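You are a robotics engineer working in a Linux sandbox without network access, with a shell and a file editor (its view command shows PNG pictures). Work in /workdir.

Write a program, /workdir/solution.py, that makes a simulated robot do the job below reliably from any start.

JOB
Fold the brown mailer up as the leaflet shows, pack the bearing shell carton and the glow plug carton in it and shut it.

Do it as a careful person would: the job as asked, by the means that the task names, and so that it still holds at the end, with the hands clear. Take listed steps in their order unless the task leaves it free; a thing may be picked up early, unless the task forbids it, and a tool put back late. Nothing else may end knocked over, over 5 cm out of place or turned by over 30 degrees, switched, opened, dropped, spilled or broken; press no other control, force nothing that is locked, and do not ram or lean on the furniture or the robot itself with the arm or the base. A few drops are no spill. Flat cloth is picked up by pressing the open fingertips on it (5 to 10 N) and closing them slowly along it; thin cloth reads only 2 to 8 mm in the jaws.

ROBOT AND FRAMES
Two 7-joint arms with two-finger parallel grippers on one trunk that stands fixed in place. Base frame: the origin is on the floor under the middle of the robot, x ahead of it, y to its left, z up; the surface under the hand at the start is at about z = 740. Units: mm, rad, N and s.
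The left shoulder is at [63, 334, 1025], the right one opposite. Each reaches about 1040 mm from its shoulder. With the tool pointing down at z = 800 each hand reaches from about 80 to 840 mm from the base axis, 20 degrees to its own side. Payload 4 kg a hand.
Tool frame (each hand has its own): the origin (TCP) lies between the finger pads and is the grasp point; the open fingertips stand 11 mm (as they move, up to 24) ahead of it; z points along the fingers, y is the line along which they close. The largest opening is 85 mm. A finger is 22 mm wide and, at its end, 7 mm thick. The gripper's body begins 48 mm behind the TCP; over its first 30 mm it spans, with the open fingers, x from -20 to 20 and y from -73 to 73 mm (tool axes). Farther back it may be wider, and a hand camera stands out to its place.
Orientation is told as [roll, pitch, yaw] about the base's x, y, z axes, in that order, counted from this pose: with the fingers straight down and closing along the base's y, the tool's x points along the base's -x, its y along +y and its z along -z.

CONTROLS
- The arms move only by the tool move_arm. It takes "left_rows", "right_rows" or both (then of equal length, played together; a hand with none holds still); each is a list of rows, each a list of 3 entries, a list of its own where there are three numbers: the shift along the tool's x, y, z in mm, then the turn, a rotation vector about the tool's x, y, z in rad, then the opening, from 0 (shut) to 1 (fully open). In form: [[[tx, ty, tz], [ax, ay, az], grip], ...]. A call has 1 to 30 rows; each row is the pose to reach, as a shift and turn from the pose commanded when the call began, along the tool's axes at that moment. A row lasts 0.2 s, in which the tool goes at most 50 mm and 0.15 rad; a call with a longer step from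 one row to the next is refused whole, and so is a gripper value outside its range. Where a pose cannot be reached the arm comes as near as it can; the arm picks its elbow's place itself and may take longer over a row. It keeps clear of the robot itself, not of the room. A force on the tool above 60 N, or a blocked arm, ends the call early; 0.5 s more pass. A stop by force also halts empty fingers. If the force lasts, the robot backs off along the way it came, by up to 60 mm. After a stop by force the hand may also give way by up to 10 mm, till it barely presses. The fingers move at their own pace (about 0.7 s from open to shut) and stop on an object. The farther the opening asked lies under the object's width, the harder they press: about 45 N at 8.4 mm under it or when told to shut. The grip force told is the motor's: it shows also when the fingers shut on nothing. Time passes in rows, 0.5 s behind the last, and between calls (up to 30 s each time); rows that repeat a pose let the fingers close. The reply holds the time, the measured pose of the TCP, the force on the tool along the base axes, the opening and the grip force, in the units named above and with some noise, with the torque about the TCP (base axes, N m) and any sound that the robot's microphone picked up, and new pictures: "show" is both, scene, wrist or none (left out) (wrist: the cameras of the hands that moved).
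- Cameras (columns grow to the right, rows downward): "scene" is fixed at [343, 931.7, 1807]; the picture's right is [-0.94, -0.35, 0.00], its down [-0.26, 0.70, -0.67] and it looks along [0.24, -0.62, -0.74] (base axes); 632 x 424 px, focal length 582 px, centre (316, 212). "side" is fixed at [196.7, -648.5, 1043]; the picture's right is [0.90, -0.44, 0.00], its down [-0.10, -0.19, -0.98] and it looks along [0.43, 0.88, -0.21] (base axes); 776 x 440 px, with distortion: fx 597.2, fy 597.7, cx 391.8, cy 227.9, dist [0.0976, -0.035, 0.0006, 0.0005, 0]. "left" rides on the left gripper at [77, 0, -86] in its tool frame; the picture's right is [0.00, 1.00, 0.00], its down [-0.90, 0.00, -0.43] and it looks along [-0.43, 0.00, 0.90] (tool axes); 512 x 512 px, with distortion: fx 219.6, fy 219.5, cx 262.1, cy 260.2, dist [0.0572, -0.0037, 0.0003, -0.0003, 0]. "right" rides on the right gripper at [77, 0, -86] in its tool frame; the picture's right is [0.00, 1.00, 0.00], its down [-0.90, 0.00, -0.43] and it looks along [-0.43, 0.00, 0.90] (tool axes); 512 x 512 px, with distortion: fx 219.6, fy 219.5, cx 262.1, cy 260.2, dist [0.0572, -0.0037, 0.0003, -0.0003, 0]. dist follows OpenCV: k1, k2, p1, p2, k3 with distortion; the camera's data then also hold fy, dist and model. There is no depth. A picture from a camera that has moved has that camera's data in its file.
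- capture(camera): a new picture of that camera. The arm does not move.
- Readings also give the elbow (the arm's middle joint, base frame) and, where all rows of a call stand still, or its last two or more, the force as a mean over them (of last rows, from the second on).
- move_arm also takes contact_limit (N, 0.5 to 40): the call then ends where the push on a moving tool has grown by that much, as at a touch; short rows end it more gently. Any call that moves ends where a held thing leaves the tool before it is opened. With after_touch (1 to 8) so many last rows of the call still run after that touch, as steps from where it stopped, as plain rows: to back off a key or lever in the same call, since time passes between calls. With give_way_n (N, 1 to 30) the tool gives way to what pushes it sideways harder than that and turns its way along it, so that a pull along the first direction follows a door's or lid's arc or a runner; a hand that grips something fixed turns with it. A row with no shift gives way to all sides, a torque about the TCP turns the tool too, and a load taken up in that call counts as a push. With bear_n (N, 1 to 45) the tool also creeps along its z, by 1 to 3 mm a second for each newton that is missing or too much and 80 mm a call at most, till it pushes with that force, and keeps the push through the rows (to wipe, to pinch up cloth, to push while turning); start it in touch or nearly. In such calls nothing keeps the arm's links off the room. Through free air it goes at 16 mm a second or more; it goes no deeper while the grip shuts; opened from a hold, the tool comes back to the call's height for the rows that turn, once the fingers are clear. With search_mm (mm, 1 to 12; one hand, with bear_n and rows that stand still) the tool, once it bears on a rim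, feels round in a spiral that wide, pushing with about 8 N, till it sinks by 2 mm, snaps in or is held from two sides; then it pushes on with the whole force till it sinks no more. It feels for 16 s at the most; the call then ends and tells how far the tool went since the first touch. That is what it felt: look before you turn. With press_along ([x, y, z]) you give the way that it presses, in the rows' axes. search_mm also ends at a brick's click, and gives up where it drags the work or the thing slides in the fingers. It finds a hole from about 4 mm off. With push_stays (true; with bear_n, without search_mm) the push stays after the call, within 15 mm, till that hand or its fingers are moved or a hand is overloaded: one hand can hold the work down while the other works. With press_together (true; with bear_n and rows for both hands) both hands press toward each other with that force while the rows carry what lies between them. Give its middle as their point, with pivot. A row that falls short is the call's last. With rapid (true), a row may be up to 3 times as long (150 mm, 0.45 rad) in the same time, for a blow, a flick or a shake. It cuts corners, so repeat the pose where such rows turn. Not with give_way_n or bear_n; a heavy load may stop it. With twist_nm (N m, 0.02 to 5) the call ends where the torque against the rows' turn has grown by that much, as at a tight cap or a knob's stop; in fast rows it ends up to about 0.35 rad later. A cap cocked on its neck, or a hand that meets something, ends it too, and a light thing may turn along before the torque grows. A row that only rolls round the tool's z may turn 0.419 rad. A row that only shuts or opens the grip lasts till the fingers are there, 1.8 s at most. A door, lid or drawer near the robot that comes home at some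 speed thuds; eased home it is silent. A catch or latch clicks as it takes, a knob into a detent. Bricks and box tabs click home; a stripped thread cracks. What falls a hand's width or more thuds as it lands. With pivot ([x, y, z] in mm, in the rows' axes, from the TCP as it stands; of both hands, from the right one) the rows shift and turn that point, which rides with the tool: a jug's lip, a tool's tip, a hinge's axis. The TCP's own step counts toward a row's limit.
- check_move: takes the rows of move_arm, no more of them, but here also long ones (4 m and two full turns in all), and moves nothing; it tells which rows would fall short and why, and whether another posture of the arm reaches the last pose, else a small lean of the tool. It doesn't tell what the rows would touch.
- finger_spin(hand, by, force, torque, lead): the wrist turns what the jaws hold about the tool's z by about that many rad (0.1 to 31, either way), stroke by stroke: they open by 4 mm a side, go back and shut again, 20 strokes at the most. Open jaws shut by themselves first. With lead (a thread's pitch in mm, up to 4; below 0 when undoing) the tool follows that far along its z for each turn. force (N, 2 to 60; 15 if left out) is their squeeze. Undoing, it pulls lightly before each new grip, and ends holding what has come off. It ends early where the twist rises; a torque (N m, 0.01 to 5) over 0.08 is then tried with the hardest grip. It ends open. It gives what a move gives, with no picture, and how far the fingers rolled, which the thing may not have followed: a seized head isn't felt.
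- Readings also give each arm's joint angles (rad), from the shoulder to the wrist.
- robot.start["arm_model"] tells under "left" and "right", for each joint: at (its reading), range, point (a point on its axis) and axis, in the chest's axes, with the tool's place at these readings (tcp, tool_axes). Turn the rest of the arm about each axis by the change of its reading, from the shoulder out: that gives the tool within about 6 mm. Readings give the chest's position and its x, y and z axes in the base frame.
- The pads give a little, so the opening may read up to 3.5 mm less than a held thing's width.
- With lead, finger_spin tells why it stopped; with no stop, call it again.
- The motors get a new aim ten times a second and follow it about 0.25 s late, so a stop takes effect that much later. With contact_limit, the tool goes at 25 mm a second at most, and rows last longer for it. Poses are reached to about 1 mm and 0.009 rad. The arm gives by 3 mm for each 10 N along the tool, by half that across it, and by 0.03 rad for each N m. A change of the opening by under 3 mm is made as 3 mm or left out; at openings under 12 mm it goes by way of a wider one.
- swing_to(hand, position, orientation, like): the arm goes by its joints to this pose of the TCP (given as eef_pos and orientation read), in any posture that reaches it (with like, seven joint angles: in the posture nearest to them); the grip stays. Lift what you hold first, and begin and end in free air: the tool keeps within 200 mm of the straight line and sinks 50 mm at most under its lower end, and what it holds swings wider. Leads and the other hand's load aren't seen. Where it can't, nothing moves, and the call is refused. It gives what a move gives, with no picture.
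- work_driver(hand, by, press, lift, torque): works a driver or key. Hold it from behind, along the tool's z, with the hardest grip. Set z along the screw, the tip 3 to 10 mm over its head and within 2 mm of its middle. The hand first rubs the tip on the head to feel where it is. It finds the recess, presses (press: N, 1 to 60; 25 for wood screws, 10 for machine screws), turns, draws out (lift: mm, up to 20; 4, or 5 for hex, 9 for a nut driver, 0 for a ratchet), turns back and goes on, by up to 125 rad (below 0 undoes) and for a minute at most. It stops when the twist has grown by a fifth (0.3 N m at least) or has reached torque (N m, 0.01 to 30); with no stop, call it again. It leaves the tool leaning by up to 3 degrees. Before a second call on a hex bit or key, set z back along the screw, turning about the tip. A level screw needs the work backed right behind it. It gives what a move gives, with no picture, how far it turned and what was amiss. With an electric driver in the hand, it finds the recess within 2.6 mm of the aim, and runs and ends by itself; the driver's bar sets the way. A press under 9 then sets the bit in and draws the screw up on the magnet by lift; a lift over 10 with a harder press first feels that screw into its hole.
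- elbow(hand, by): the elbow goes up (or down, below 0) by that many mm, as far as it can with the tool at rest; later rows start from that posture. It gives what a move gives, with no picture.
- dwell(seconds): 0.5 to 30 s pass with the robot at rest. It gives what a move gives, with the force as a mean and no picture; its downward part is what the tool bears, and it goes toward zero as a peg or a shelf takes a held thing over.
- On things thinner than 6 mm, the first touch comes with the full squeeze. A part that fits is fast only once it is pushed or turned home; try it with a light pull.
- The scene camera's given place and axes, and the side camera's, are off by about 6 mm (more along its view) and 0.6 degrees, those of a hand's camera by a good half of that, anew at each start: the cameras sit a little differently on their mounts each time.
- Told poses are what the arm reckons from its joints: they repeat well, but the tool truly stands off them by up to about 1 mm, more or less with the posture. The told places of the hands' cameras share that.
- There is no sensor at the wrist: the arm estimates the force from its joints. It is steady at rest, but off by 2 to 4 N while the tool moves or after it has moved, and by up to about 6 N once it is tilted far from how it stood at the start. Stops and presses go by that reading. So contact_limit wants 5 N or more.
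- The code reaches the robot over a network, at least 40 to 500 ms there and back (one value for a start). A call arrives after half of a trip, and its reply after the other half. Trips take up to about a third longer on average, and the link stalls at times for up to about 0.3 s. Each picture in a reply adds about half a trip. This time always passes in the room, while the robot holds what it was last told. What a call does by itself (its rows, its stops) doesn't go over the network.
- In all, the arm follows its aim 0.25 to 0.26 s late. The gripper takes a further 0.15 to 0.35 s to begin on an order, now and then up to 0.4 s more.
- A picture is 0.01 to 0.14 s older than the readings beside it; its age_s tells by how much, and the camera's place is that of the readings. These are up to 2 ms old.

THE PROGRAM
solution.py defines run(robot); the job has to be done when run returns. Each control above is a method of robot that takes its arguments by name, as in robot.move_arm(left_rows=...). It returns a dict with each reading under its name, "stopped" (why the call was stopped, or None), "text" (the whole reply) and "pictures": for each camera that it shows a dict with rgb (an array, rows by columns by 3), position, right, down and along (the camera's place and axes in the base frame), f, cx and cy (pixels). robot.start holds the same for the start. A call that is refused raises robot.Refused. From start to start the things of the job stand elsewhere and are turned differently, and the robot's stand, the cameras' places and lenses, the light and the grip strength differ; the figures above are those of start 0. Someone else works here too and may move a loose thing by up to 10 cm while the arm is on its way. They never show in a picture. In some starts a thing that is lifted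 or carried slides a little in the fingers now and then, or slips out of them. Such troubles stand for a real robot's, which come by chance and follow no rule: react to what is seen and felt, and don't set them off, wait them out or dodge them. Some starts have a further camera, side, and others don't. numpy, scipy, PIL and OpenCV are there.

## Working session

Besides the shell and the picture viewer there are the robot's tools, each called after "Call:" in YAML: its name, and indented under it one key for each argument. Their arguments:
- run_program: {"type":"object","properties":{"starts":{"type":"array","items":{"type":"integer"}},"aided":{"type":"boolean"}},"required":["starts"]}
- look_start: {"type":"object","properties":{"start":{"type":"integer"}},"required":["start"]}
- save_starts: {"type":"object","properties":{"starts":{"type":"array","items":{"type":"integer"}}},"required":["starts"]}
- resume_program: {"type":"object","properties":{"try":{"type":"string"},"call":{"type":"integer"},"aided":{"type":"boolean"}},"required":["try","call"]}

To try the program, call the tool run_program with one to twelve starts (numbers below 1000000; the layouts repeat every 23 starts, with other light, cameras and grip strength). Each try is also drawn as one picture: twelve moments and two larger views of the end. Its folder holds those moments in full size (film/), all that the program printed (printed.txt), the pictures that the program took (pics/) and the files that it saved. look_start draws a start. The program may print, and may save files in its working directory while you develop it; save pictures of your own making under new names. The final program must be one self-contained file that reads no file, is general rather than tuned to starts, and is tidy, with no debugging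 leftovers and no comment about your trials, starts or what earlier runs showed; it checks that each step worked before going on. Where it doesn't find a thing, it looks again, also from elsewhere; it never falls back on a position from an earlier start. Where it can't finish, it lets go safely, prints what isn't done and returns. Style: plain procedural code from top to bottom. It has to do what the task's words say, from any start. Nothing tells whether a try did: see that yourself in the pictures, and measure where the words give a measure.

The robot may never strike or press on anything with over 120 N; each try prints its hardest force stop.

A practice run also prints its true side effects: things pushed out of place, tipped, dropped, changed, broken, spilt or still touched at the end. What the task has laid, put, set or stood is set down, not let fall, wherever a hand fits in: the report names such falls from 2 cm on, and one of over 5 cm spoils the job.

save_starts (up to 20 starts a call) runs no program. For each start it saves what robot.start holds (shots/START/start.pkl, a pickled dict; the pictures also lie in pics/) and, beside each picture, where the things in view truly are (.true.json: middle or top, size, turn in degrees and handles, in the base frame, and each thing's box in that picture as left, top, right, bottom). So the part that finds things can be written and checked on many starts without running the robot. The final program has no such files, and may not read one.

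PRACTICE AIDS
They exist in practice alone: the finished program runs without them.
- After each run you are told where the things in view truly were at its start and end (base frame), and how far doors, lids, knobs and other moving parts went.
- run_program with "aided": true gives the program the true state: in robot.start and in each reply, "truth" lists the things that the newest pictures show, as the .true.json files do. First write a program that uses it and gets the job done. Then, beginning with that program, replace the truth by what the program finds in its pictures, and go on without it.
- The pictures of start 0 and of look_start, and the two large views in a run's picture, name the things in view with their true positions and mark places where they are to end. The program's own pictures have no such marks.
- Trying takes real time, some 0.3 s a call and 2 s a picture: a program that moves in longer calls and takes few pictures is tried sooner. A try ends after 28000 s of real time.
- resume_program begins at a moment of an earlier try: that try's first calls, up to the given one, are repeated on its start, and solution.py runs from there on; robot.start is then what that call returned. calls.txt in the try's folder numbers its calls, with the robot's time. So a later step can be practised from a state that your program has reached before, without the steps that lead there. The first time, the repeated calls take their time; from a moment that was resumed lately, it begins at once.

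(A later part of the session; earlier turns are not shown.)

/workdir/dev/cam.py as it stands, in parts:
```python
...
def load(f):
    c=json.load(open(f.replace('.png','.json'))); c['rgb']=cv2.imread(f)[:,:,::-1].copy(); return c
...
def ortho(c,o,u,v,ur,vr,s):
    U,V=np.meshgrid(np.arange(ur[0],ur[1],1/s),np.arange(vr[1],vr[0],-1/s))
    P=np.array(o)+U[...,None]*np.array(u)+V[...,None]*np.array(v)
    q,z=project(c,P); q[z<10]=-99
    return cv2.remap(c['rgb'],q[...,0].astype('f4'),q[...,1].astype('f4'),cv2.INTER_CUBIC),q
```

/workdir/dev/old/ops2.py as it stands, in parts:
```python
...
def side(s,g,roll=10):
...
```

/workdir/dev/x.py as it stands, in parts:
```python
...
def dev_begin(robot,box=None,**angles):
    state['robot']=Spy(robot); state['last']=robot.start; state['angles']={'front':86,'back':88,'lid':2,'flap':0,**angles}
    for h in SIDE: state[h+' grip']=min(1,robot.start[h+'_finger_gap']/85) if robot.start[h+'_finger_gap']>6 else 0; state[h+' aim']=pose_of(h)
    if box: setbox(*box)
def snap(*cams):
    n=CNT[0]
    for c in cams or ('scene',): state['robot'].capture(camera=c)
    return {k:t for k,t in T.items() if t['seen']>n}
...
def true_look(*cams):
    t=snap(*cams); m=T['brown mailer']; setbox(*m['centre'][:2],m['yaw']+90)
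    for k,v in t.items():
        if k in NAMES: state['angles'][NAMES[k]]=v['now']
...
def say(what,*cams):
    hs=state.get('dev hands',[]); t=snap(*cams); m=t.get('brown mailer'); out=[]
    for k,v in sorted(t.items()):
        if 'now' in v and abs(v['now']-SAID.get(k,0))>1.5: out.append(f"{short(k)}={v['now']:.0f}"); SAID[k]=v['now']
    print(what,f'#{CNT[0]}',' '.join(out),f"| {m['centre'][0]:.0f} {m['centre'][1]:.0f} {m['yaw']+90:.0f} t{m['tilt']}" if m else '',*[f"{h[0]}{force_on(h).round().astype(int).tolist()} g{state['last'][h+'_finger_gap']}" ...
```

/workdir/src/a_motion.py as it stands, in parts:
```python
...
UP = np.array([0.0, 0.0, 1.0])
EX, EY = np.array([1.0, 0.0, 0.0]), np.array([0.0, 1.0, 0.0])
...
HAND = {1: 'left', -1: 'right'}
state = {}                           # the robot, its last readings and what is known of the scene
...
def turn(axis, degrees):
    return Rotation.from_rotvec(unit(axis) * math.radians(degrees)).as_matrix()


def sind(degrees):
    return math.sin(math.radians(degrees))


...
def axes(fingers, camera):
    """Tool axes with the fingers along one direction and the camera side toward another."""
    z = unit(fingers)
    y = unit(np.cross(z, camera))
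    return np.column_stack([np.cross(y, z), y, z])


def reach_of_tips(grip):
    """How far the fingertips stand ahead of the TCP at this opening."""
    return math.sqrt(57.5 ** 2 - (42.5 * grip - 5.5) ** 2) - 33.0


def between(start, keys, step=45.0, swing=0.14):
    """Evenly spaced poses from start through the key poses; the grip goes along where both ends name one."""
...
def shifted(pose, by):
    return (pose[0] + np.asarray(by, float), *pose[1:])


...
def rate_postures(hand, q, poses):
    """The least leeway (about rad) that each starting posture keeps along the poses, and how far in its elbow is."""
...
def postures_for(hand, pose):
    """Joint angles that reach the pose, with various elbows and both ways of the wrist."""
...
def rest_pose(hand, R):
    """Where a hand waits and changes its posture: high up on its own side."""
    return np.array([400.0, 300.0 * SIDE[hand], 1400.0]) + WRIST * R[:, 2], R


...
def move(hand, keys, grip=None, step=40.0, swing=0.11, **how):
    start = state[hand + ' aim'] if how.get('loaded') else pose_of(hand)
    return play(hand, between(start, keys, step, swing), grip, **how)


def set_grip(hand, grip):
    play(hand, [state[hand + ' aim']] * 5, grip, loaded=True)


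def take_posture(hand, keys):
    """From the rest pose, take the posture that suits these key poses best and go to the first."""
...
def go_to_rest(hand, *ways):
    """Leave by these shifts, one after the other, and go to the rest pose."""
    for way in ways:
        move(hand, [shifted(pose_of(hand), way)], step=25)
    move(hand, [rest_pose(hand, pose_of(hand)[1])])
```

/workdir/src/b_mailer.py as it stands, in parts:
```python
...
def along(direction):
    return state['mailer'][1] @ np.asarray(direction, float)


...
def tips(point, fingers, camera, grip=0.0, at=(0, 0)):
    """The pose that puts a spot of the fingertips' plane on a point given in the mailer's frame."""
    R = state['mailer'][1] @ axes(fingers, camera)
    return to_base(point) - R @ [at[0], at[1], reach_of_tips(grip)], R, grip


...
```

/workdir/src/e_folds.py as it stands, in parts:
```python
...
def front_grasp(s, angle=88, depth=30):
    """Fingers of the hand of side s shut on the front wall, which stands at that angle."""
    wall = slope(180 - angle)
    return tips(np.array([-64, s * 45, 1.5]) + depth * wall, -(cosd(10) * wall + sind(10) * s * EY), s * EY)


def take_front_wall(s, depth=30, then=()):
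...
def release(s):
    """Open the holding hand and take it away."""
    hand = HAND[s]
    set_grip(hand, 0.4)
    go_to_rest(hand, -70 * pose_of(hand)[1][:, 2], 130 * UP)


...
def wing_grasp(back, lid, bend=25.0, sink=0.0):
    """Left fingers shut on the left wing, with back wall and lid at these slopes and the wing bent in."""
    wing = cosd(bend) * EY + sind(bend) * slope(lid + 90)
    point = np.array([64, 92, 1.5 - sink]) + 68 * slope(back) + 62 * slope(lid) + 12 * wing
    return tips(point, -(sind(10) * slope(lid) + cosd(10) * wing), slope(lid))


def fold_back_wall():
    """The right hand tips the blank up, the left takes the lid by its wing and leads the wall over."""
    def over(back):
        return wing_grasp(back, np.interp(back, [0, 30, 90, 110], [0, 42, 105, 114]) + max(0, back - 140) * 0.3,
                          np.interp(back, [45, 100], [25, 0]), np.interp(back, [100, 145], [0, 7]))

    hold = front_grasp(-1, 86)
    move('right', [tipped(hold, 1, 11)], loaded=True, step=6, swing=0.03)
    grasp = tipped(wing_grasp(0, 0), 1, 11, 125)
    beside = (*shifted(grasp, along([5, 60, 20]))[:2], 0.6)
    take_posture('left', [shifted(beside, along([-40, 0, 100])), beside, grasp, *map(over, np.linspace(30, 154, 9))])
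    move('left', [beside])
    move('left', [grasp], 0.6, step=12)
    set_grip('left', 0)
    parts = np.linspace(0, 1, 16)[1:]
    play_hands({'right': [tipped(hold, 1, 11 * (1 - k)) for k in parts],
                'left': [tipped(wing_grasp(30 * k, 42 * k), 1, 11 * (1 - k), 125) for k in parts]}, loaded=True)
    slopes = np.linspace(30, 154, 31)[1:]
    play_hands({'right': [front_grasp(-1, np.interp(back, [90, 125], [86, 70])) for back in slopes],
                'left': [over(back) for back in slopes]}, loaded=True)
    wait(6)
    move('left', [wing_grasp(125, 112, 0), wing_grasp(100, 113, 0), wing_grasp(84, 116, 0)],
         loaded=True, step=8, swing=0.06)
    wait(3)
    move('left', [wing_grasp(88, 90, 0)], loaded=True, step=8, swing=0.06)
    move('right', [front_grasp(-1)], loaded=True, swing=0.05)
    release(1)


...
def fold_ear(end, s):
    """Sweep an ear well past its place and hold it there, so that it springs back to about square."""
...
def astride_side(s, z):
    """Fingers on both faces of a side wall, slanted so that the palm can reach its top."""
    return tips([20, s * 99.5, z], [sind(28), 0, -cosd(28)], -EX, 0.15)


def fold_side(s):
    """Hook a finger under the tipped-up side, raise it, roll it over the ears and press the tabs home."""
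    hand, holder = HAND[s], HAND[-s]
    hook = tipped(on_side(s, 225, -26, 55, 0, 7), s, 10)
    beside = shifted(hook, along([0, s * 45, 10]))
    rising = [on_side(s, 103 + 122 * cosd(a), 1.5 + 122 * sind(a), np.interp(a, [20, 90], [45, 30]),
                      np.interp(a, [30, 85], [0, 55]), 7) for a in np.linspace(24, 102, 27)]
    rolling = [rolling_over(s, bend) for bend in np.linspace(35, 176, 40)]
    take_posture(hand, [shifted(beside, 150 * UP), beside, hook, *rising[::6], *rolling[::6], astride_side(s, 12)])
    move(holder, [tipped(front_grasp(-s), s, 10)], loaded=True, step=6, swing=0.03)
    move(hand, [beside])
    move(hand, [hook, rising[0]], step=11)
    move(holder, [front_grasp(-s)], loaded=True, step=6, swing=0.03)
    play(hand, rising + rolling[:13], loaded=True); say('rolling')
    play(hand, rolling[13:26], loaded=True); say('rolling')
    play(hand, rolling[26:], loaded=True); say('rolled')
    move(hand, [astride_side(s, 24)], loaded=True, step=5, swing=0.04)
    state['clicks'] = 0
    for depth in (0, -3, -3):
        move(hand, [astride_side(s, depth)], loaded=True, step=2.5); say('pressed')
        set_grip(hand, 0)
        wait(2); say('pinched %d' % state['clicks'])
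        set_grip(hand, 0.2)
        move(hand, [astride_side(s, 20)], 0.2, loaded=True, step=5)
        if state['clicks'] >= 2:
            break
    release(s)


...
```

Call:
resume_program:
  try: "028_start14"
  call: 42
  aided: true

```text
start 14: the program ran to its end; ended at 469 s after 158 calls; force stops 3, the hardest at 65 N; side effects: none; picture: runs/038_start14/film.png
truly, at the start (base frame, mm): brown mailer middle [458.0, 59.0, 741.0], turned -81.0 degrees; bearing shell carton middle [620.0, -166.0, 750.0], turned -162.0 degrees; brown mailer inside top [462.0, 60.0, 743.0], turned -81.0 degrees; glow plug carton middle [434.0, 416.0, 751.0], turned 26.0 degrees; brown mailer right inner wall middle [490.0, -150.0, 741.0], turned to 0.0 degrees (shut 90.0, open 0.0); brown mailer right wall top middle [484.0, -114.0, 741.0], turned to 0.0 degrees (shut 90.0, open 0.0); brown mailer right outer wall middle [479.0, -77.0, 741.0], turned to 0.0 degrees (shut 90.0, open 0.0); brown mailer right back ear middle [573.0, -54.0, 741.0], turned to 0.0 degrees (shut 90.0, open 0.0); brown mailer right front ear middle [382.0, -83.0, 741.0], turned to -0.0 degrees (shut 90.0, open 0.0); brown mailer left inner wall middle [427.0, 268.0, 741.0], turned to 0.0 degrees (shut 90.0, open 0.0); brown mailer left wall top middle [432.0, 232.0, 741.0], turned to 0.0 degrees (shut 90.0, open 0.0); brown mailer left outer wall middle [438.0, 195.0, 741.0], turned to 0.0 degrees (shut 90.0, open 0.0); brown mailer left back ear middle [535.0, 201.0, 741.0], turned to 0.0 degrees (shut 90.0, open 0.0); brown mailer right lid wing middle [669.0, -28.0, 741.0], turned to 0.0 degrees (shut 90.0, open 0.0); brown mailer left front ear middle [344.0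, 172.0, 741.0], turned to -0.0 degrees (shut 90.0, open 0.0); brown mailer back wall middle [556.0, 74.0, 741.0], turned to -0.0 degrees (shut 90.0, open 0.0)
truly, at the end (base frame, mm): brown mailer middle [435.0, 11.0, 741.0], turned -94.0 degrees; bearing shell carton middle [620.0, -166.0, 750.0], turned -162.0 degrees; brown mailer inside top [439.0, 11.0, 743.0], turned -94.0 degrees; glow plug carton middle [434.0, 416.0, 751.0], turned 26.0 degrees; brown mailer right lid wing middle [492.0, -110.0, 873.0], turned to 1.2 degrees (shut 90.0, open 0.0); brown mailer left lid wing middle [504.0, 124.0, 873.0], turned to 7.0 degrees (shut 90.0, open 0.0); brown mailer tuck flap middle [500.0, 7.0, 965.0], turned to -0.0 degrees (shut 90.0, open 0.0); brown mailer right wall top middle [428.0, -89.0, 810.0], turned to 89.2 degrees (shut 90.0, open 0.0); brown mailer left inner wall middle [445.0, 178.0, 803.0], turned to -30.8 degrees (shut 90.0, open 0.0); brown mailer right outer wall middle [428.0, -92.0, 776.0], turned to 89.6 degrees (shut 90.0, open 0.0); brown mailer lid middle [500.0, 7.0, 872.0], turned to 2.1 degrees (shut 90.0, open 0.0); brown mailer right front ear middle [394.0, -87.0, 774.0], turned to 89.6 degrees (shut 90.0, open 0.0); brown mailer right inner wall middle [429.0, -85.0, 776.0], turned to 90.2 degrees (shut 90.0, open 0.0); brown mailer right back ear middle [464.0, -91.0, 775.0], turned to 89.6 degrees (shut 90.0, open 0.0); brown mailer left wall top middle [445.0, 177.0, 767.0], turned to 97.7 degrees (shut 90.0, open 0.0); brown mailer left back ear middle [477.0, 112.0, 775.0], turned to 83.4 degrees (shut 90.0, open 0.0)
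truly, parts that move: brown mailer right inner wall turns from 90 (shut) to 0 (open) degrees: 0 at the start, 0 to 121.4 on the way, 90.2 at the end; brown mailer right wall top turns from 90 (shut) to 0 (open) degrees: 0 at the start, 0 to 90.4 on the way, 89.2 at the end; brown mailer right outer wall turns from 90 (shut) to 0 (open) degrees: 0 at the start, -0.6 to 90.4 on the way, 89.6 at the end; brown mailer right back ear turns from 90 (shut) to 0 (open) degrees: 0 at the start, -10.8 to 143.8 on the way, 89.6 at the end; brown mailer right front ear turns from 90 (shut) to 0 (open) degrees: -0 at the start, -11.3 to 143.1 on the way, 89.6 at the end; brown mailer left inner wall turns from 90 (shut) to 0 (open) degrees: 0 at the start, -72.6 to 8 on the way, -30.8 at the end; brown mailer left wall top turns from 90 (shut) to 0 (open) degrees: 0 at the start, -3.1 to 168.8 on the way, 97.7 at the end; brown mailer left outer wall turns from 90 (shut) to 0 (open) degrees: 0 at the start, 0 to 82.5 on the way, 19.2 at the end
! rating 2 left 0.09
back #18 bw=82 fw=88 lbe=-11 lfe=-11 l=2 rbe=-11 rfe=-11 | 441 55 0 t0 l[-2, 0, -1] g33.9
ears #37 bw=78 lbe=83 lfe=84 | 441 55 0 t0 l[-1, 2, 1] g0.0
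swapped #49 llw=8 | 442 55 0 t0 l[-1, 0, 0] g2.9
ears #68 rbe=83 rfe=83 | 442 55 0 t0 r[0, 0, -2] g0.0
rolling #77 rbe=95 rfe=90 riw=13 row=90 rwt=62 | 442 55 0 t0 r[-1, -1, 2] g51.8
rolling #79 riw=66 rwt=57 | 442 55 0 t0 r[0, 0, 3] g40.3
rolled #81 bw=80 rbe=90 riw=114 rwt=51 | 442 55 0 t0 r[-4, 0, 18] g17.9
pressed #84 bw=83 riw=109 rwt=67 | 445 55 0 t0 r[-10, 0, 30] g13.1
pinched 0 #87 rwt=72 | 445 56 1 t0 l[4, 0, -4] g2.9 r[-8, -4, 28] g9.6
! 90 heard: click, click
pressed #91 riw=95 rwt=85 | 445 56 1 t0 r[-6, -3, 29] g13.1
pinched 2 #94 bw=88 riw=90 rwt=90 | 445 57 1 t0 l[3, 1, -2] g3.2 r[-6, -3, 28] g9.6
side #101  | 444 55 0 t0 r[0, -1, -1] g33.9
swapped #113  | 445 54 0 t0 r[-2, 0, -1] g2.9
rolling #122 lbe=87 lfe=88 liw=2 llw=11 low=67 lwt=3 | 445 47 -1 t0 l[0, 19, 21] g53.8
rolling #124 liw=4 llw=7 low=76 lwt=5 | 445 47 -1 t0 l[-3, 12, 47] g40.6
! 125 stopped in row 6 (left hand): the force on the tool passed its limit at 64 N (the readings are from after the stop); the commanded
rolled #126 liw=8 lwt=8 | 446 46 -1 t0 l[-2, 3, 8] g30.4
! 127 stopped in row 7 (left hand): the force on the tool passed its limit at 65 N (the readings are from after the stop); the commanded
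! 128 stopped in row 12 (left hand): the force on the tool passed its limit at 64 N (the readings are from after the stop); the commande
pressed #129 liw=5 lwt=7 | 448 44 -1 t0 l[1, 2, 8] g12.8
pinched 0 #132 lbe=89 liw=3 low=81 lwt=4 | 448 44 -1 t0 l[-1, 1, 10] g3.5 r[1, -1, -3] g2.9
pressed #136 fw=91 lbe=83 lfe=86 liw=-67 low=0 lwt=169 | 439 19 -5 t0 l[13, 34, 32] g16.3
pinched 0 #139 lfe=84 liw=-51 lwt=146 | 440 16 -4 t0 l[-3, 6, 11] g5.1 r[2, -6, 1] g3.2
! 140 left hand out of reach, approached as far as the arm can: row 1 (row 1: the arm can't take that pose from this posture; short by 0
pressed #143 liw=-73 lwt=169 | 435 10 -4 t0 l[4, 26, 33] g15.4
pinched 0 #146 liw=-53 lwt=144 | 435 9 -4 t0 l[1, 3, 10] g4.5 r[1, -4, 1] g2.9
side #153 low=19 | 435 11 -4 t0 l[2, 1, 2] g34.6
done #158 liw=-31 lwt=98 | 435 11 -4 t0 r[-1, 0, -1] g33.9
```

```bash
cd /workdir && python - <<'E'
import json
d=json.load(open('/workdir/shots/14/pics/000_scene.true.json'))
print(list(d.keys()))
for k,v in d.items():
    if isinstance(v,list):
        for t in v:
            if isinstance(t,dict) and 'carton' in t.get('name',''): print(t)
s=open('src/e_folds.py').read()
s=s.replace("""[wing_grasp(125, 112, 0), wing_grasp(100, 113, 0), wing_grasp(84, 116, 0)]""","""[wing_grasp(125, 112, 0), wing_grasp(100, 112, -12), wing_grasp(86, 112, -22)]""")
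s=s.replace("[wing_grasp(88, 90, 0)]","[wing_grasp(86, 86, -4)]")
s=s.replace("return tips([20, s * 99.5, z], [sind(28)","return tips([20 + min(0, z - 14) / 6, s * 99.5, z], [sind(28)")
s=s.replace("for depth in (0, -3, -3):","for depth in (-2, -4, -4, -4, -4):")
open('src/e_folds.py','w').write(s)
E
cat > src/f_pack.py <<'E'


# ---------------------------------------------------------------- the cartons

def carton_grasp(carton, way, gap):
    """Fingers straight down across a carton; way tells along which end of it the camera stands."""
    R = axes(-UP, way * turn(UP, carton['yaw']) @ EX)
    return np.array([*carton['centre'], state['table'] + 5 + reach_of_tips(carton['size'][1] / 85)]), R, gap / 85


def pack(carton, Y):
    hand = HAND[np.sign(Y)]
    width = carton['size'][1]
    squeeze = (width - 3) / 85
    inside = tips([3, Y, 8], -UP, -EX, squeeze)
    above = shifted(inside, along([-15, 0, 100]))
    best = None
    for way in (1, -1):
        grasp = carton_grasp(carton, way, min(85, width + 30))
        keys = [shifted(grasp, 120 * UP), grasp, shifted(grasp, 110 * UP), above, inside]
        rest = rest_pose(hand, grasp[1])
        rating = rate_postures(hand, postures_for(hand, rest), between(rest, keys, 30, 0.1))[0].max()
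        if best is None or rating > best[0]:
            best = rating, grasp, keys
    _, grasp, keys = best
    take_posture(hand, keys)
    move(hand, [grasp], step=20)
    set_grip(hand, squeeze); say('took %s' % state['last'][hand + '_gripper_force'])
    move(hand, [shifted(grasp, 110 * UP)], squeeze, step=20)
    move(hand, [above, shifted(inside, 80 * UP)], squeeze, step=25)
    move(hand, [shifted(inside, -4 * UP)], squeeze, step=8, contact_limit=6); say('down')
    set_grip(hand, (width + 10) / 85)
    go_to_rest(hand, 85 * UP, along([-30, 0, 80]))
E
cat > dev/e1.py <<'E'
def carton(n):
    snap(); t=T[n]; return dict(centre=t['centre'][:2],yaw=t['yaw'],size=t['size'])
def run(robot):
    dev_begin(robot,(440,55,0)); state['right aim']=front_grasp(-1,86)[:2]; state['table']=740
    fold_back_wall(); say('back')
    fold_ear(1,1); fold_ear(-1,1); say('ears')
    release(-1); true_look(); take_front_wall(1); move('left',[front_grasp(1)],loaded=True); say('swapped')
    fold_ear(1,-1); fold_ear(-1,-1); say('ears')
    fold_side(-1); say('side')
    release(1); true_look(); take_front_wall(-1); move('right',[front_grasp(-1)],loaded=True); say('swapped')
    fold_side(1); say('side')
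    release(-1); say('done'); true_look()
    pack(carton('bearing shell carton'),-28); true_look()
    pack(carton('glow plug carton'),45); say('packed')
E
./mk dev/e1.py
```

```text
['time_s', 'things']
{'name': 'bearing shell carton', 'centre': [620.0, -166.0, 750.0], 'size': [105.0, 52.0, 20.0], 'yaw': -162.0, 'tilt': 0, 'foot_top_z': [740.0, 760.0], 'box': [338, 283, 398, 326]}
{'name': 'glow plug carton', 'centre': [434.0, 416.0, 751.0], 'size': [100.0, 24.0, 22.0], 'yaw': 26.0, 'tilt': 0, 'foot_top_z': [740.0, 762.0], 'box': [222, 142, 259, 165]}
ok
```

Call:
resume_program:
  try: "028_start14"
  call: 42
  aided: true

```text
start 14: the program ran to its end; ended at 531 s after 189 calls; force stops 1, the hardest at 62 N; side effects: none; picture: runs/039_start14/film.png
truly, at the start (base frame, mm): brown mailer middle [458.0, 59.0, 741.0], turned -81.0 degrees; bearing shell carton middle [620.0, -166.0, 750.0], turned -162.0 degrees; brown mailer inside top [462.0, 60.0, 743.0], turned -81.0 degrees; glow plug carton middle [434.0, 416.0, 751.0], turned 26.0 degrees; brown mailer right inner wall middle [490.0, -150.0, 741.0], turned to 0.0 degrees (shut 90.0, open 0.0); brown mailer right wall top middle [484.0, -114.0, 741.0], turned to 0.0 degrees (shut 90.0, open 0.0); brown mailer right outer wall middle [479.0, -77.0, 741.0], turned to 0.0 degrees (shut 90.0, open 0.0); brown mailer right back ear middle [573.0, -54.0, 741.0], turned to 0.0 degrees (shut 90.0, open 0.0); brown mailer right front ear middle [382.0, -83.0, 741.0], turned to -0.0 degrees (shut 90.0, open 0.0); brown mailer left inner wall middle [427.0, 268.0, 741.0], turned to 0.0 degrees (shut 90.0, open 0.0); brown mailer left wall top middle [432.0, 232.0, 741.0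], turned to 0.0 degrees (shut 90.0, open 0.0); brown mailer left outer wall middle [438.0, 195.0, 741.0], turned to 0.0 degrees (shut 90.0, open 0.0); brown mailer left back ear middle [535.0, 201.0, 741.0], turned to 0.0 degrees (shut 90.0, open 0.0); brown mailer right lid wing middle [669.0, -28.0, 741.0], turned to 0.0 degrees (shut 90.0, open 0.0); brown mailer left front ear middle [344.0, 172.0, 741.0], turned to -0.0 degrees (shut 90.0, open 0.0); brown mailer back wall middle [556.0, 74.0, 741.0], turned to -0.0 degrees (shut 90.0, open 0.0)
truly, at the end (base frame, mm): brown mailer middle [329.0, 87.0, 741.0], turned -122.0 degrees; bearing shell carton middle [457.0, 25.0, 750.0], turned -2.0 degrees; brown mailer inside top [333.0, 85.0, 743.0], turned -122.0 degrees; glow plug carton middle [356.0, 124.0, 754.0], turned -32.0 degrees; brown mailer left lid wing middle [445.0, 154.0, 873.0], turned to -4.2 degrees (shut 90.0, open 0.0); brown mailer tuck flap middle [380.0, 56.0, 965.0], turned to 0.0 degrees (shut 90.0, open 0.0); brown mailer left wall top middle [382.0, 173.0, 809.0], turned to 91.1 degrees (shut 90.0, open 0.0); brown mailer lid middle [382.0, 55.0, 872.0], turned to 0.4 degrees (shut 90.0, open 0.0); brown mailer left front ear middle [352.0, 191.0, 775.0], turned to 89.6 degrees (shut 90.0, open 0.0); brown mailer left outer wall middle [384.0, 175.0, 776.0], turned to 89.6 degrees (shut 90.0, open 0.0); brown mailer left inner wall middle [380.0, 169.0, 776.0], turned to 88.3 degrees (shut 90.0, open 0.0); brown mailer right lid wing middle [319.0, -44.0, 873.0], turned to 1.4 degrees (shut 90.0, open 0.0); brown mailer left back ear middle [412.0, 154.0, 774.0], turned to 89.6 degrees (shut 90.0, open 0.0); brown mailer front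 wall middle [275.0, 121.0, 775.0], turned to 89.4 degrees (shut 90.0, open 0.0); brown mailer back wall middle [383.0, 54.0, 776.0], turned to 90.9 degrees (shut 90.0, open 0.0); brown mailer right wall top middle [277.0, 2.0, 810.0], turned to 80.1 degrees (shut 90.0, open 0.0)
truly, parts that move: brown mailer right inner wall turns from 90 (shut) to 0 (open) degrees: 0 at the start, 0 to 121.1 on the way, 99.2 at the end; brown mailer right wall top turns from 90 (shut) to 0 (open) degrees: 0 at the start, 0 to 80.2 on the way, 80.1 at the end; brown mailer right outer wall turns from 90 (shut) to 0 (open) degrees: 0 at the start, -0.9 to 90.4 on the way, 89.7 at the end; brown mailer right back ear turns from 90 (shut) to 0 (open) degrees: 0 at the start, -11.4 to 145.6 on the way, 89.6 at the end; brown mailer right front ear turns from 90 (shut) to 0 (open) degrees: -0 at the start, -11.3 to 142.4 on the way, 89.6 at the end; brown mailer left inner wall turns from 90 (shut) to 0 (open) degrees: 0 at the start, 0 to 105.6 on the way, 88.3 at the end; brown mailer left wall top turns from 90 (shut) to 0 (open) degrees: 0 at the start, 0 to 99.2 on the way, 91.1 at the end; brown mailer left outer wall turns from 90 (shut) to 0 (open) degrees: 0 at the start, 0 to 90.4 on the way, 89.6 at the end
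! rating 2 left 0.09
back #18 bw=84 fw=88 lbe=-11 lfe=-11 rbe=-11 rfe=-11 | 441 54 0 t0 l[-2, 2, 0] g33.9
ears #37 bw=80 lbe=84 lfe=83 | 441 55 0 t0 l[0, 1, 1] g0.0
swapped #49 llw=-4 | 442 54 0 t0 l[0, 0, 0] g2.9
ears #68 bw=77 rbe=84 rfe=82 | 442 55 0 t0 r[0, -1, -1] g0.0
rolling #77 rbe=97 rfe=90 riw=13 row=90 rwt=62 | 442 55 0 t0 r[0, -1, 3] g51.5
rolling #79 rbe=94 riw=68 rwt=54 | 442 55 0 t0 r[0, 0, 3] g40.0
rolled #81 bw=80 rbe=90 riw=115 rwt=45 | 442 55 0 t0 r[-5, 1, 24] g20.8
pressed #84 bw=82 riw=120 rwt=57 | 444 55 0 t0 r[-1, 3, 2] g12.5
pinched 0 #87 rwt=59 | 444 55 0 t0 l[1, 3, 0] g2.9 r[0, -1, 1] g9.3
pressed #91 riw=111 rwt=67 | 444 54 0 t0 r[-1, 0, 3] g13.1
pinched 0 #94 riw=113 | 444 55 0 t0 l[1, 2, -2] g2.9 r[0, -1, 2] g9.3
pressed #98 riw=106 rwt=70 | 444 55 0 t0 r[-4, -4, 39] g14.1
pinched 0 #101 bw=84 riw=103 rwt=77 | 444 56 0 t0 l[0, 3, 2] g3.2 r[-2, -4, 35] g9.3
! 103 heard: click, click
side #108 bw=88 riw=99 rwt=80 | 444 55 0 t0 r[-1, 1, -1] g33.9
swapped #120  | 444 54 0 t0 r[-2, -1, 0] g2.9
rolling #129 lbe=90 lfe=90 liw=12 low=90 lwt=62 | 444 54 0 t0 l[0, -1, 5] g51.5
rolling #131 liw=16 lwt=99 | 444 54 0 t0 l[0, 0, 5] g40.3
rolled #133 liw=65 lwt=97 | 444 54 0 t0 l[0, -2, 18] g19.8
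! 135 stopped in row 7 (left hand): the force on the tool passed its limit at 62 N (the readings are from after the stop); the commanded
pressed #136 liw=74 lwt=90 | 457 51 -3 t0 l[1, 3, 3] g19.8
pinched 0 #139 liw=80 lwt=86 | 457 51 -3 t0 l[1, 3, 3] g18.9 r[1, -3, -1] g3.2
pressed #143 liw=106 lwt=70 | 456 53 -3 t0 l[-1, 1, 42] g14.4
! 145 heard: click, click
pinched 2 #146 liw=94 lwt=87 | 456 53 -3 t0 l[1, 4, 41] g9.9 r[2, -1, -1] g3.2
side #153 liw=88 lwt=91 | 455 53 -2 t2 l[1, 0, 0] g34.6
done #158  | 454 53 -2 t0 r[-1, 0, 0] g33.9
took 19.7 #165  | 454 53 -2 t0 r[-1, 0, 2] g51.8
down #169 bw=91 l=4 | 332 81 -30 t8 r[1, 0, -1] g51.8
took 11.3 #180 fw=89 l=2 | 328 85 -32 t0 l[-1, 0, 2] g23.7
down #184  | 328 85 -32 t0 l[2, -2, 3] g23.7
packed #189  | 329 87 -32 t0 l[0, 0, 1] g33.9
```

```bash
cd /workdir && ./lg 039 78 99 | cut -c1-200; ./lg 039 128 146 | cut -c1-200; ./lg 039 160 170 | cut -c1-200
```

```text
#78 right: 13 r tip [-9.6, -87.0, 50.1] F [-0.4, -0.2, 2.9] gap 40.0
#80 right: 14 r tip [-9.6, -95.7, 37.5] F [-4.6, 0.6, 24.2] gap 20.8
#82 right: 13 r tip [14.8, -96.1, 27.0] F [-9.3, 3.1, 8.1] gap 15.4
#83 right: 11 stopped in row 4 (right hand): the held thing left the tool; the commanded pose is now the measured one r tip [18.0, -98.9, 16.9] F [-1.3, 2.9, 2.0] gap 12.5
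#85 right: 5 r tip [18.1, -100.4, 16.4] F [0.2, -0.9, 1.0] gap 9.3
#86 dwell seconds: 2 l tip [-62.2, 45.1, 32.4] F [1.1, 2.7, 0.3] gap 2.9 r tip [18.1, -100.3, 16.4] F [0.2, -0.9, 0.9] gap 9.3
#88 right: 5 r tip [17.9, -98.9, 16.8] F [-1.2, 0.9, -0.9] gap 17.3
#89 right: 1 r tip [20.2, -99.3, 20.0] F [-0.7, 0.7, -1.0] gap 17.3
#90 right: 10 stopped in row 10 (right hand): the held thing left the tool; the commanded pose is now the measured one r tip [18.6, -101.0, 12.8] F [-1.2, 0.3, 2.7] gap 13.1
#92 right: 5 r tip [18.5, -101.0, 12.8] F [-0.6, -0.9, 5.5] gap 9.3
#93 dwell seconds: 2 l tip [-62.3, 44.7, 32.4] F [0.7, 1.5, -2.0] gap 2.9 r tip [18.4, -101.0, 12.8] F [0.0, -0.6, 2.5] gap 9.3
#95 right: 5 r tip [19.2, -100.7, 13.2] F [0.8, -0.7, 2.9] gap 17.3
#96 right: 2 r tip [20.6, -98.7, 19.2] F [-1.6, 1.8, -1.9] gap 17.3
#97 right: 10 r tip [19.6, -98.6, 12.8] F [-4.4, -3.5, 39.3] gap 14.1
#99 right: 5 r tip [19.6, -100.2, 12.2] F [-3.4, -5.2, 37.6] gap 9.3

#128 left: 10 l tip [-9.6, 90.5, 70.0] F [0.0, -0.9, 4.6] gap 51.5
#130 left: 13 l tip [-9.1, 87.0, 50.5] F [0.3, -0.4, 4.7] gap 40.3
#132 left: 14 l tip [-8.6, 95.3, 34.5] F [-0.4, -1.7, 17.6] gap 19.8
#134 left: 13 l tip [9.9, 93.6, 38.1] F [-20.2, -1.3, 38.1] gap 20.5
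#135 left: 11 stopped in row 7 (left hand): the force on the tool passed its limit at 62 N (the readings are from after the stop); the commanded pose  l tip [12.4, 93.5, 36.2] F [0.6, 3.1, 3.2] gap 19
#137 left: 5 l tip [11.9, 93.7, 35.8] F [1.6, 3.1, 2.6] gap 19.5
#138 dwell seconds: 2 l tip [12.0, 93.9, 35.9] F [1.4, 3.2, 3.0] gap 18.9 r tip [-55.5, -45.1, 31.8] F [0.6, -3.2, -0.9] gap 3.2
#140 left: 5 l tip [12.0, 94.9, 36.4] F [1.3, 2.9, 3.1] gap 18.9
#141 left: 4 l tip [17.0, 94.0, 28.3] F [-8.2, -3.1, 20.7] gap 20.8
#142 left: 10 l tip [18.9, 96.8, 13.1] F [-1.3, 1.3, 42.2] gap 14.4
#144 left: 5 l tip [18.9, 98.8, 12.1] F [-1.9, 5.5, 41.9] gap 9.9
#145 dwell seconds: 2 heard: click, click l tip [18.8, 98.8, 10.8] F [0.9, 4.4, 41.4] gap 9.9 r tip [-55.8, -44.2, 31.9] F [1.6, -0.6, -0.7] gap 3.2

#161 swing_to hand: right,  rating 0.5 r tip [-41.5, -355.1, 327.9] F [0.2, -0.1, -0.7] gap 33.9
#162 right: 9 r tip [174.0, -212.7, 134.7] F [-1.8, -0.4, -0.4] gap 81.9
#163 right: 7 r tip [173.6, -213.3, 13.3] F [-0.5, 0.4, -1.5] gap 81.9
#164 right: 5 r tip [173.9, -213.0, 4.9] F [-1.1, 0.1, 1.8] gap 51.8
#166 right: 6 r tip [173.6, -212.2, 114.4] F [0.8, 0.2, -2.0] gap 51.8
#167 right: 28 r tip [2.9, -28.9, 87.7] F [-0.4, -0.7, -1.0] gap 51.8
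#168 right: 11, contact_limit: 6 r tip [2.8, -27.9, 5.3] F [0.7, -0.1, -1.0] gap 51.8
#170 right: 5 r tip [2.4, -27.7, 6.8] F [-0.3, 0.1, -0.1] gap 62.4
```

View /workdir/runs/039_start14/film.png

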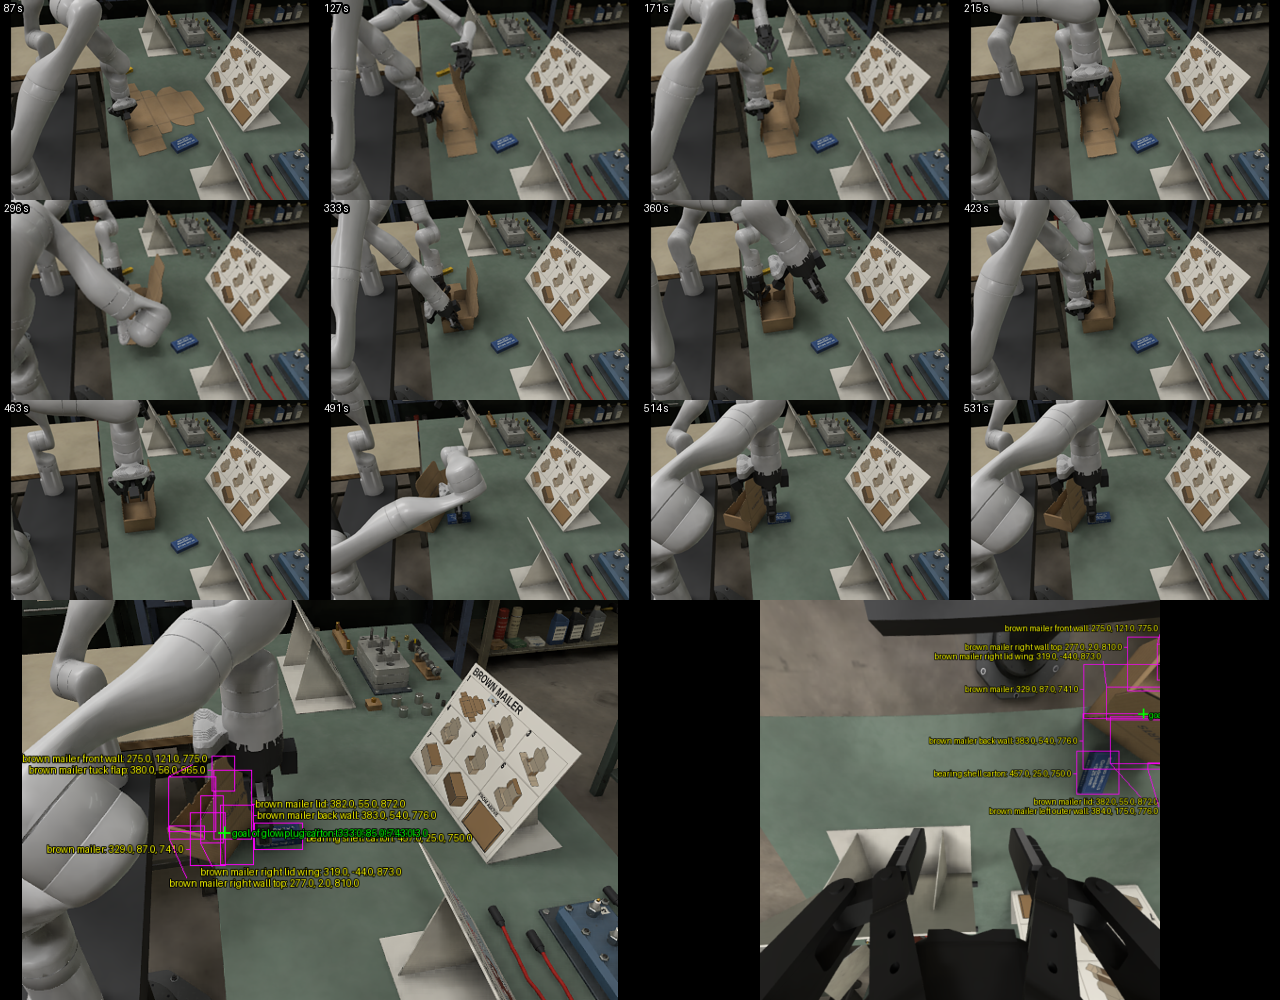

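```bash
cd /workdir
python - <<'E'
import json,glob
for n in range(23):
    T={}
    for f in glob.glob(f'shots/{n}/pics/*.true.json'):
        for t in json.load(open(f))['things']: T[t['name']]=t
    m=T['brown mailer']; b=T.get('bearing shell carton'); y=T.get('glow plug carton')
    f=lambda t: (f"{t['centre'][0]:4.0f} {t['centre'][1]:5.0f} {(t['yaw']+90)%180-90:4.0f} {t['size']}" if t else '-')
    print(n,f"m {m['centre'][0]:.0f} {m['centre'][1]:4.0f} {m['yaw']+90:4.0f} z{m['centre'][2]} | b",f(b),'| y',f(y), 'side' if glob.glob(f'shots/{n}/pics/*side.png') else '')
E
cat dev/top.py; cat dev/cam.py
```

```text
0 m 534  149  -12 z741.0 | b  566  -200    2 [105.0, 52.0, 20.0] | y  678   431  -31 [100.0, 24.0, 22.0] side
1 m 387   31   25 z741.0 | b  319  -261   26 [105.0, 52.0, 20.0] | y  509   471  -15 [100.0, 24.0, 22.0] side
2 m 544   88  -29 z741.0 | b  482  -281   33 [105.0, 52.0, 20.0] | y  452   353   21 [100.0, 24.0, 22.0] side
3 m 572  106   30 z741.0 | b  605  -296   37 [105.0, 52.0, 20.0] | y  546   415   64 [100.0, 24.0, 22.0] side
4 m 552  109   33 z741.0 | b  495  -314  -60 [105.0, 52.0, 20.0] | y  513   418  -35 [100.0, 24.0, 22.0] side
5 m 560  118   -3 z741.0 | b  449  -257  -26 [105.0, 52.0, 20.0] | y  500   448  -22 [100.0, 24.0, 22.0] side
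6 m 501   14  -14 z741.0 | b  423  -357    4 [105.0, 52.0, 20.0] | y  567   432   23 [100.0, 24.0, 22.0] side
7 m 537  107  -26 z741.0 | b  526  -247  -27 [105.0, 52.0, 20.0] | y  447   359  -69 [100.0, 24.0, 22.0] side
8 m 567  106    0 z741.0 | b  465  -208   20 [105.0, 52.0, 20.0] | y  691   356  -16 [100.0, 24.0, 22.0] side
9 m 535  105  -29 z741.0 | b  496  -244   -8 [105.0, 52.0, 20.0] | y  464   488  -60 [100.0, 24.0, 22.0] side
10 m 594   78   23 z741.0 | b  563  -290  -89 [105.0, 52.0, 20.0] | y  704   404   -4 [100.0, 24.0, 22.0] side
11 m 573  189   15 z741.0 | b  569  -195  -12 [105.0, 52.0, 20.0] | y  525   531   72 [100.0, 24.0, 22.0] side
12 m 552  163  -21 z741.0 | b  506  -135  -40 [105.0, 52.0, 20.0] | y  487   469   12 [100.0, 24.0, 22.0] side
13 m 579  -84   73 z741.0 | b  516  -343  -73 [105.0, 52.0, 20.0] | y  469   231   -6 [100.0, 24.0, 22.0] side
14 m 458   59    9 z741.0 | b  620  -166   18 [105.0, 52.0, 20.0] | y  434   416   26 [100.0, 24.0, 22.0] side
15 m 497  112    6 z741.0 | b  493  -226   52 [105.0, 52.0, 20.0] | y  629   357  -79 [100.0, 24.0, 22.0] side
16 m 460   72    7 z741.0 | b  412  -279  -42 [105.0, 52.0, 20.0] | y  649   287   33 [100.0, 24.0, 22.0] side
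17 m 567   77    6 z741.0 | b  594  -267  -85 [105.0, 52.0, 20.0] | y  606   370  -15 [100.0, 24.0, 22.0] side
18 m 610   66  -14 z741.0 | b  649  -337   25 [105.0, 52.0, 20.0] | y  542   367   15 [100.0, 24.0, 22.0] side
19 m 523   75  -29 z741.0 | b  470  -321  -22 [105.0, 52.0, 20.0] | y  514   409   40 [100.0, 24.0, 22.0] side
20 m 584  103   33 z741.0 | b  541  -338  -45 [105.0, 52.0, 20.0] | y  572   455  -56 [100.0, 24.0, 22.0] side
21 m 570    5   25 z741.0 | b  600  -304  -25 [105.0, 52.0, 20.0] | y  588   439  -52 [100.0, 24.0, 22.0] side
22 m 533   76   23 z741.0 | b  492  -254  -70 [105.0, 52.0, 20.0] | y  567   427   12 [100.0, 24.0, 22.0] side
import sys; sys.path.insert(0,'dev')
from cam import *
ims=[]
for n in sys.argv[1:]:
    c=load(f'shots/{n}/pics/000_scene.png'); s=.3
    im,q=ortho(c,[0,0,740],[0,-1,0],[1,0,0],(-850,650),(150,1100),s); im=im.copy()
    for y in (520,0,-290): X=int((850-y)*s); im[::3,X]=(255,255,0)
    for x in (400,600,800): Y=int((1100-x)*s); im[Y,::3]=(0,255,255)
    cv2.putText(im,n,(3,14),0,.5,(255,255,255),1); ims.append(im)
rows=[np.hstack(ims[i:i+3]) for i in range(0,len(ims),3)]
cv2.imwrite('pics/a.png',np.vstack(rows)[:,:,::-1])
import numpy as np, json, cv2
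def load(f):
    c=json.load(open(f.replace('.png','.json'))); c['rgb']=cv2.imread(f)[:,:,::-1].copy(); return c
def project(c,P):
    P=np.asarray(P,float)-np.array(c['position']); z=P@np.array(c['along']); x=P@np.array(c['right'])/z; y=P@np.array(c['down'])/z
    if 'dist' in c:
        k1,k2,p1,p2,k3=c['dist']; r=x*x+y*y; s=1+k1*r+k2*r*r+k3*r**3
        x,y=x*s+2*p1*x*y+p2*(r+2*x*x),y*s+p1*(r+2*y*y)+2*p2*x*y
    return np.stack([c['cx']+c['f']*x,c['cy']+c.get('fy',c['f'])*y],-1),z
def ortho(c,o,u,v,ur,vr,s):
    U,V=np.meshgrid(np.arange(ur[0],ur[1],1/s),np.arange(vr[1],vr[0],-1/s))
    P=np.array(o)+U[...,None]*np.array(u)+V[...,None]*np.array(v)
    q,z=project(c,P); q[z<10]=-99
    return cv2.remap(c['rgb'],q[...,0].astype('f4'),q[...,1].astype('f4'),cv2.INTER_CUBIC),q
```

```bash
cd /workdir && python - <<'E'
import sys; sys.path.insert(0,'dev')
from cam import *
ims=[]
for n in range(23):
    c=load(f'shots/{n}/pics/000_scene.png'); s=.25
    im,q=ortho(c,[0,0,740],[0,-1,0],[1,0,0],(-800,640),(150,1050),s); im=im.copy()
    for y in (400,0,-400): X=int((800-y)*s); im[::4,X]=(255,255,0)
    for x in (400,600,800): Y=int((1050-x)*s); im[Y,::4]=(0,255,255)
    cv2.putText(im,str(n),(3,14),0,.5,(255,255,255),1); ims.append(im)
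ims.append(ims[0]*0)
cv2.imwrite('pics/a.png',np.vstack([np.hstack(ims[i:i+4]) for i in range(0,24,4)])[:,:,::-1])
E
```

```text
(no output)
```

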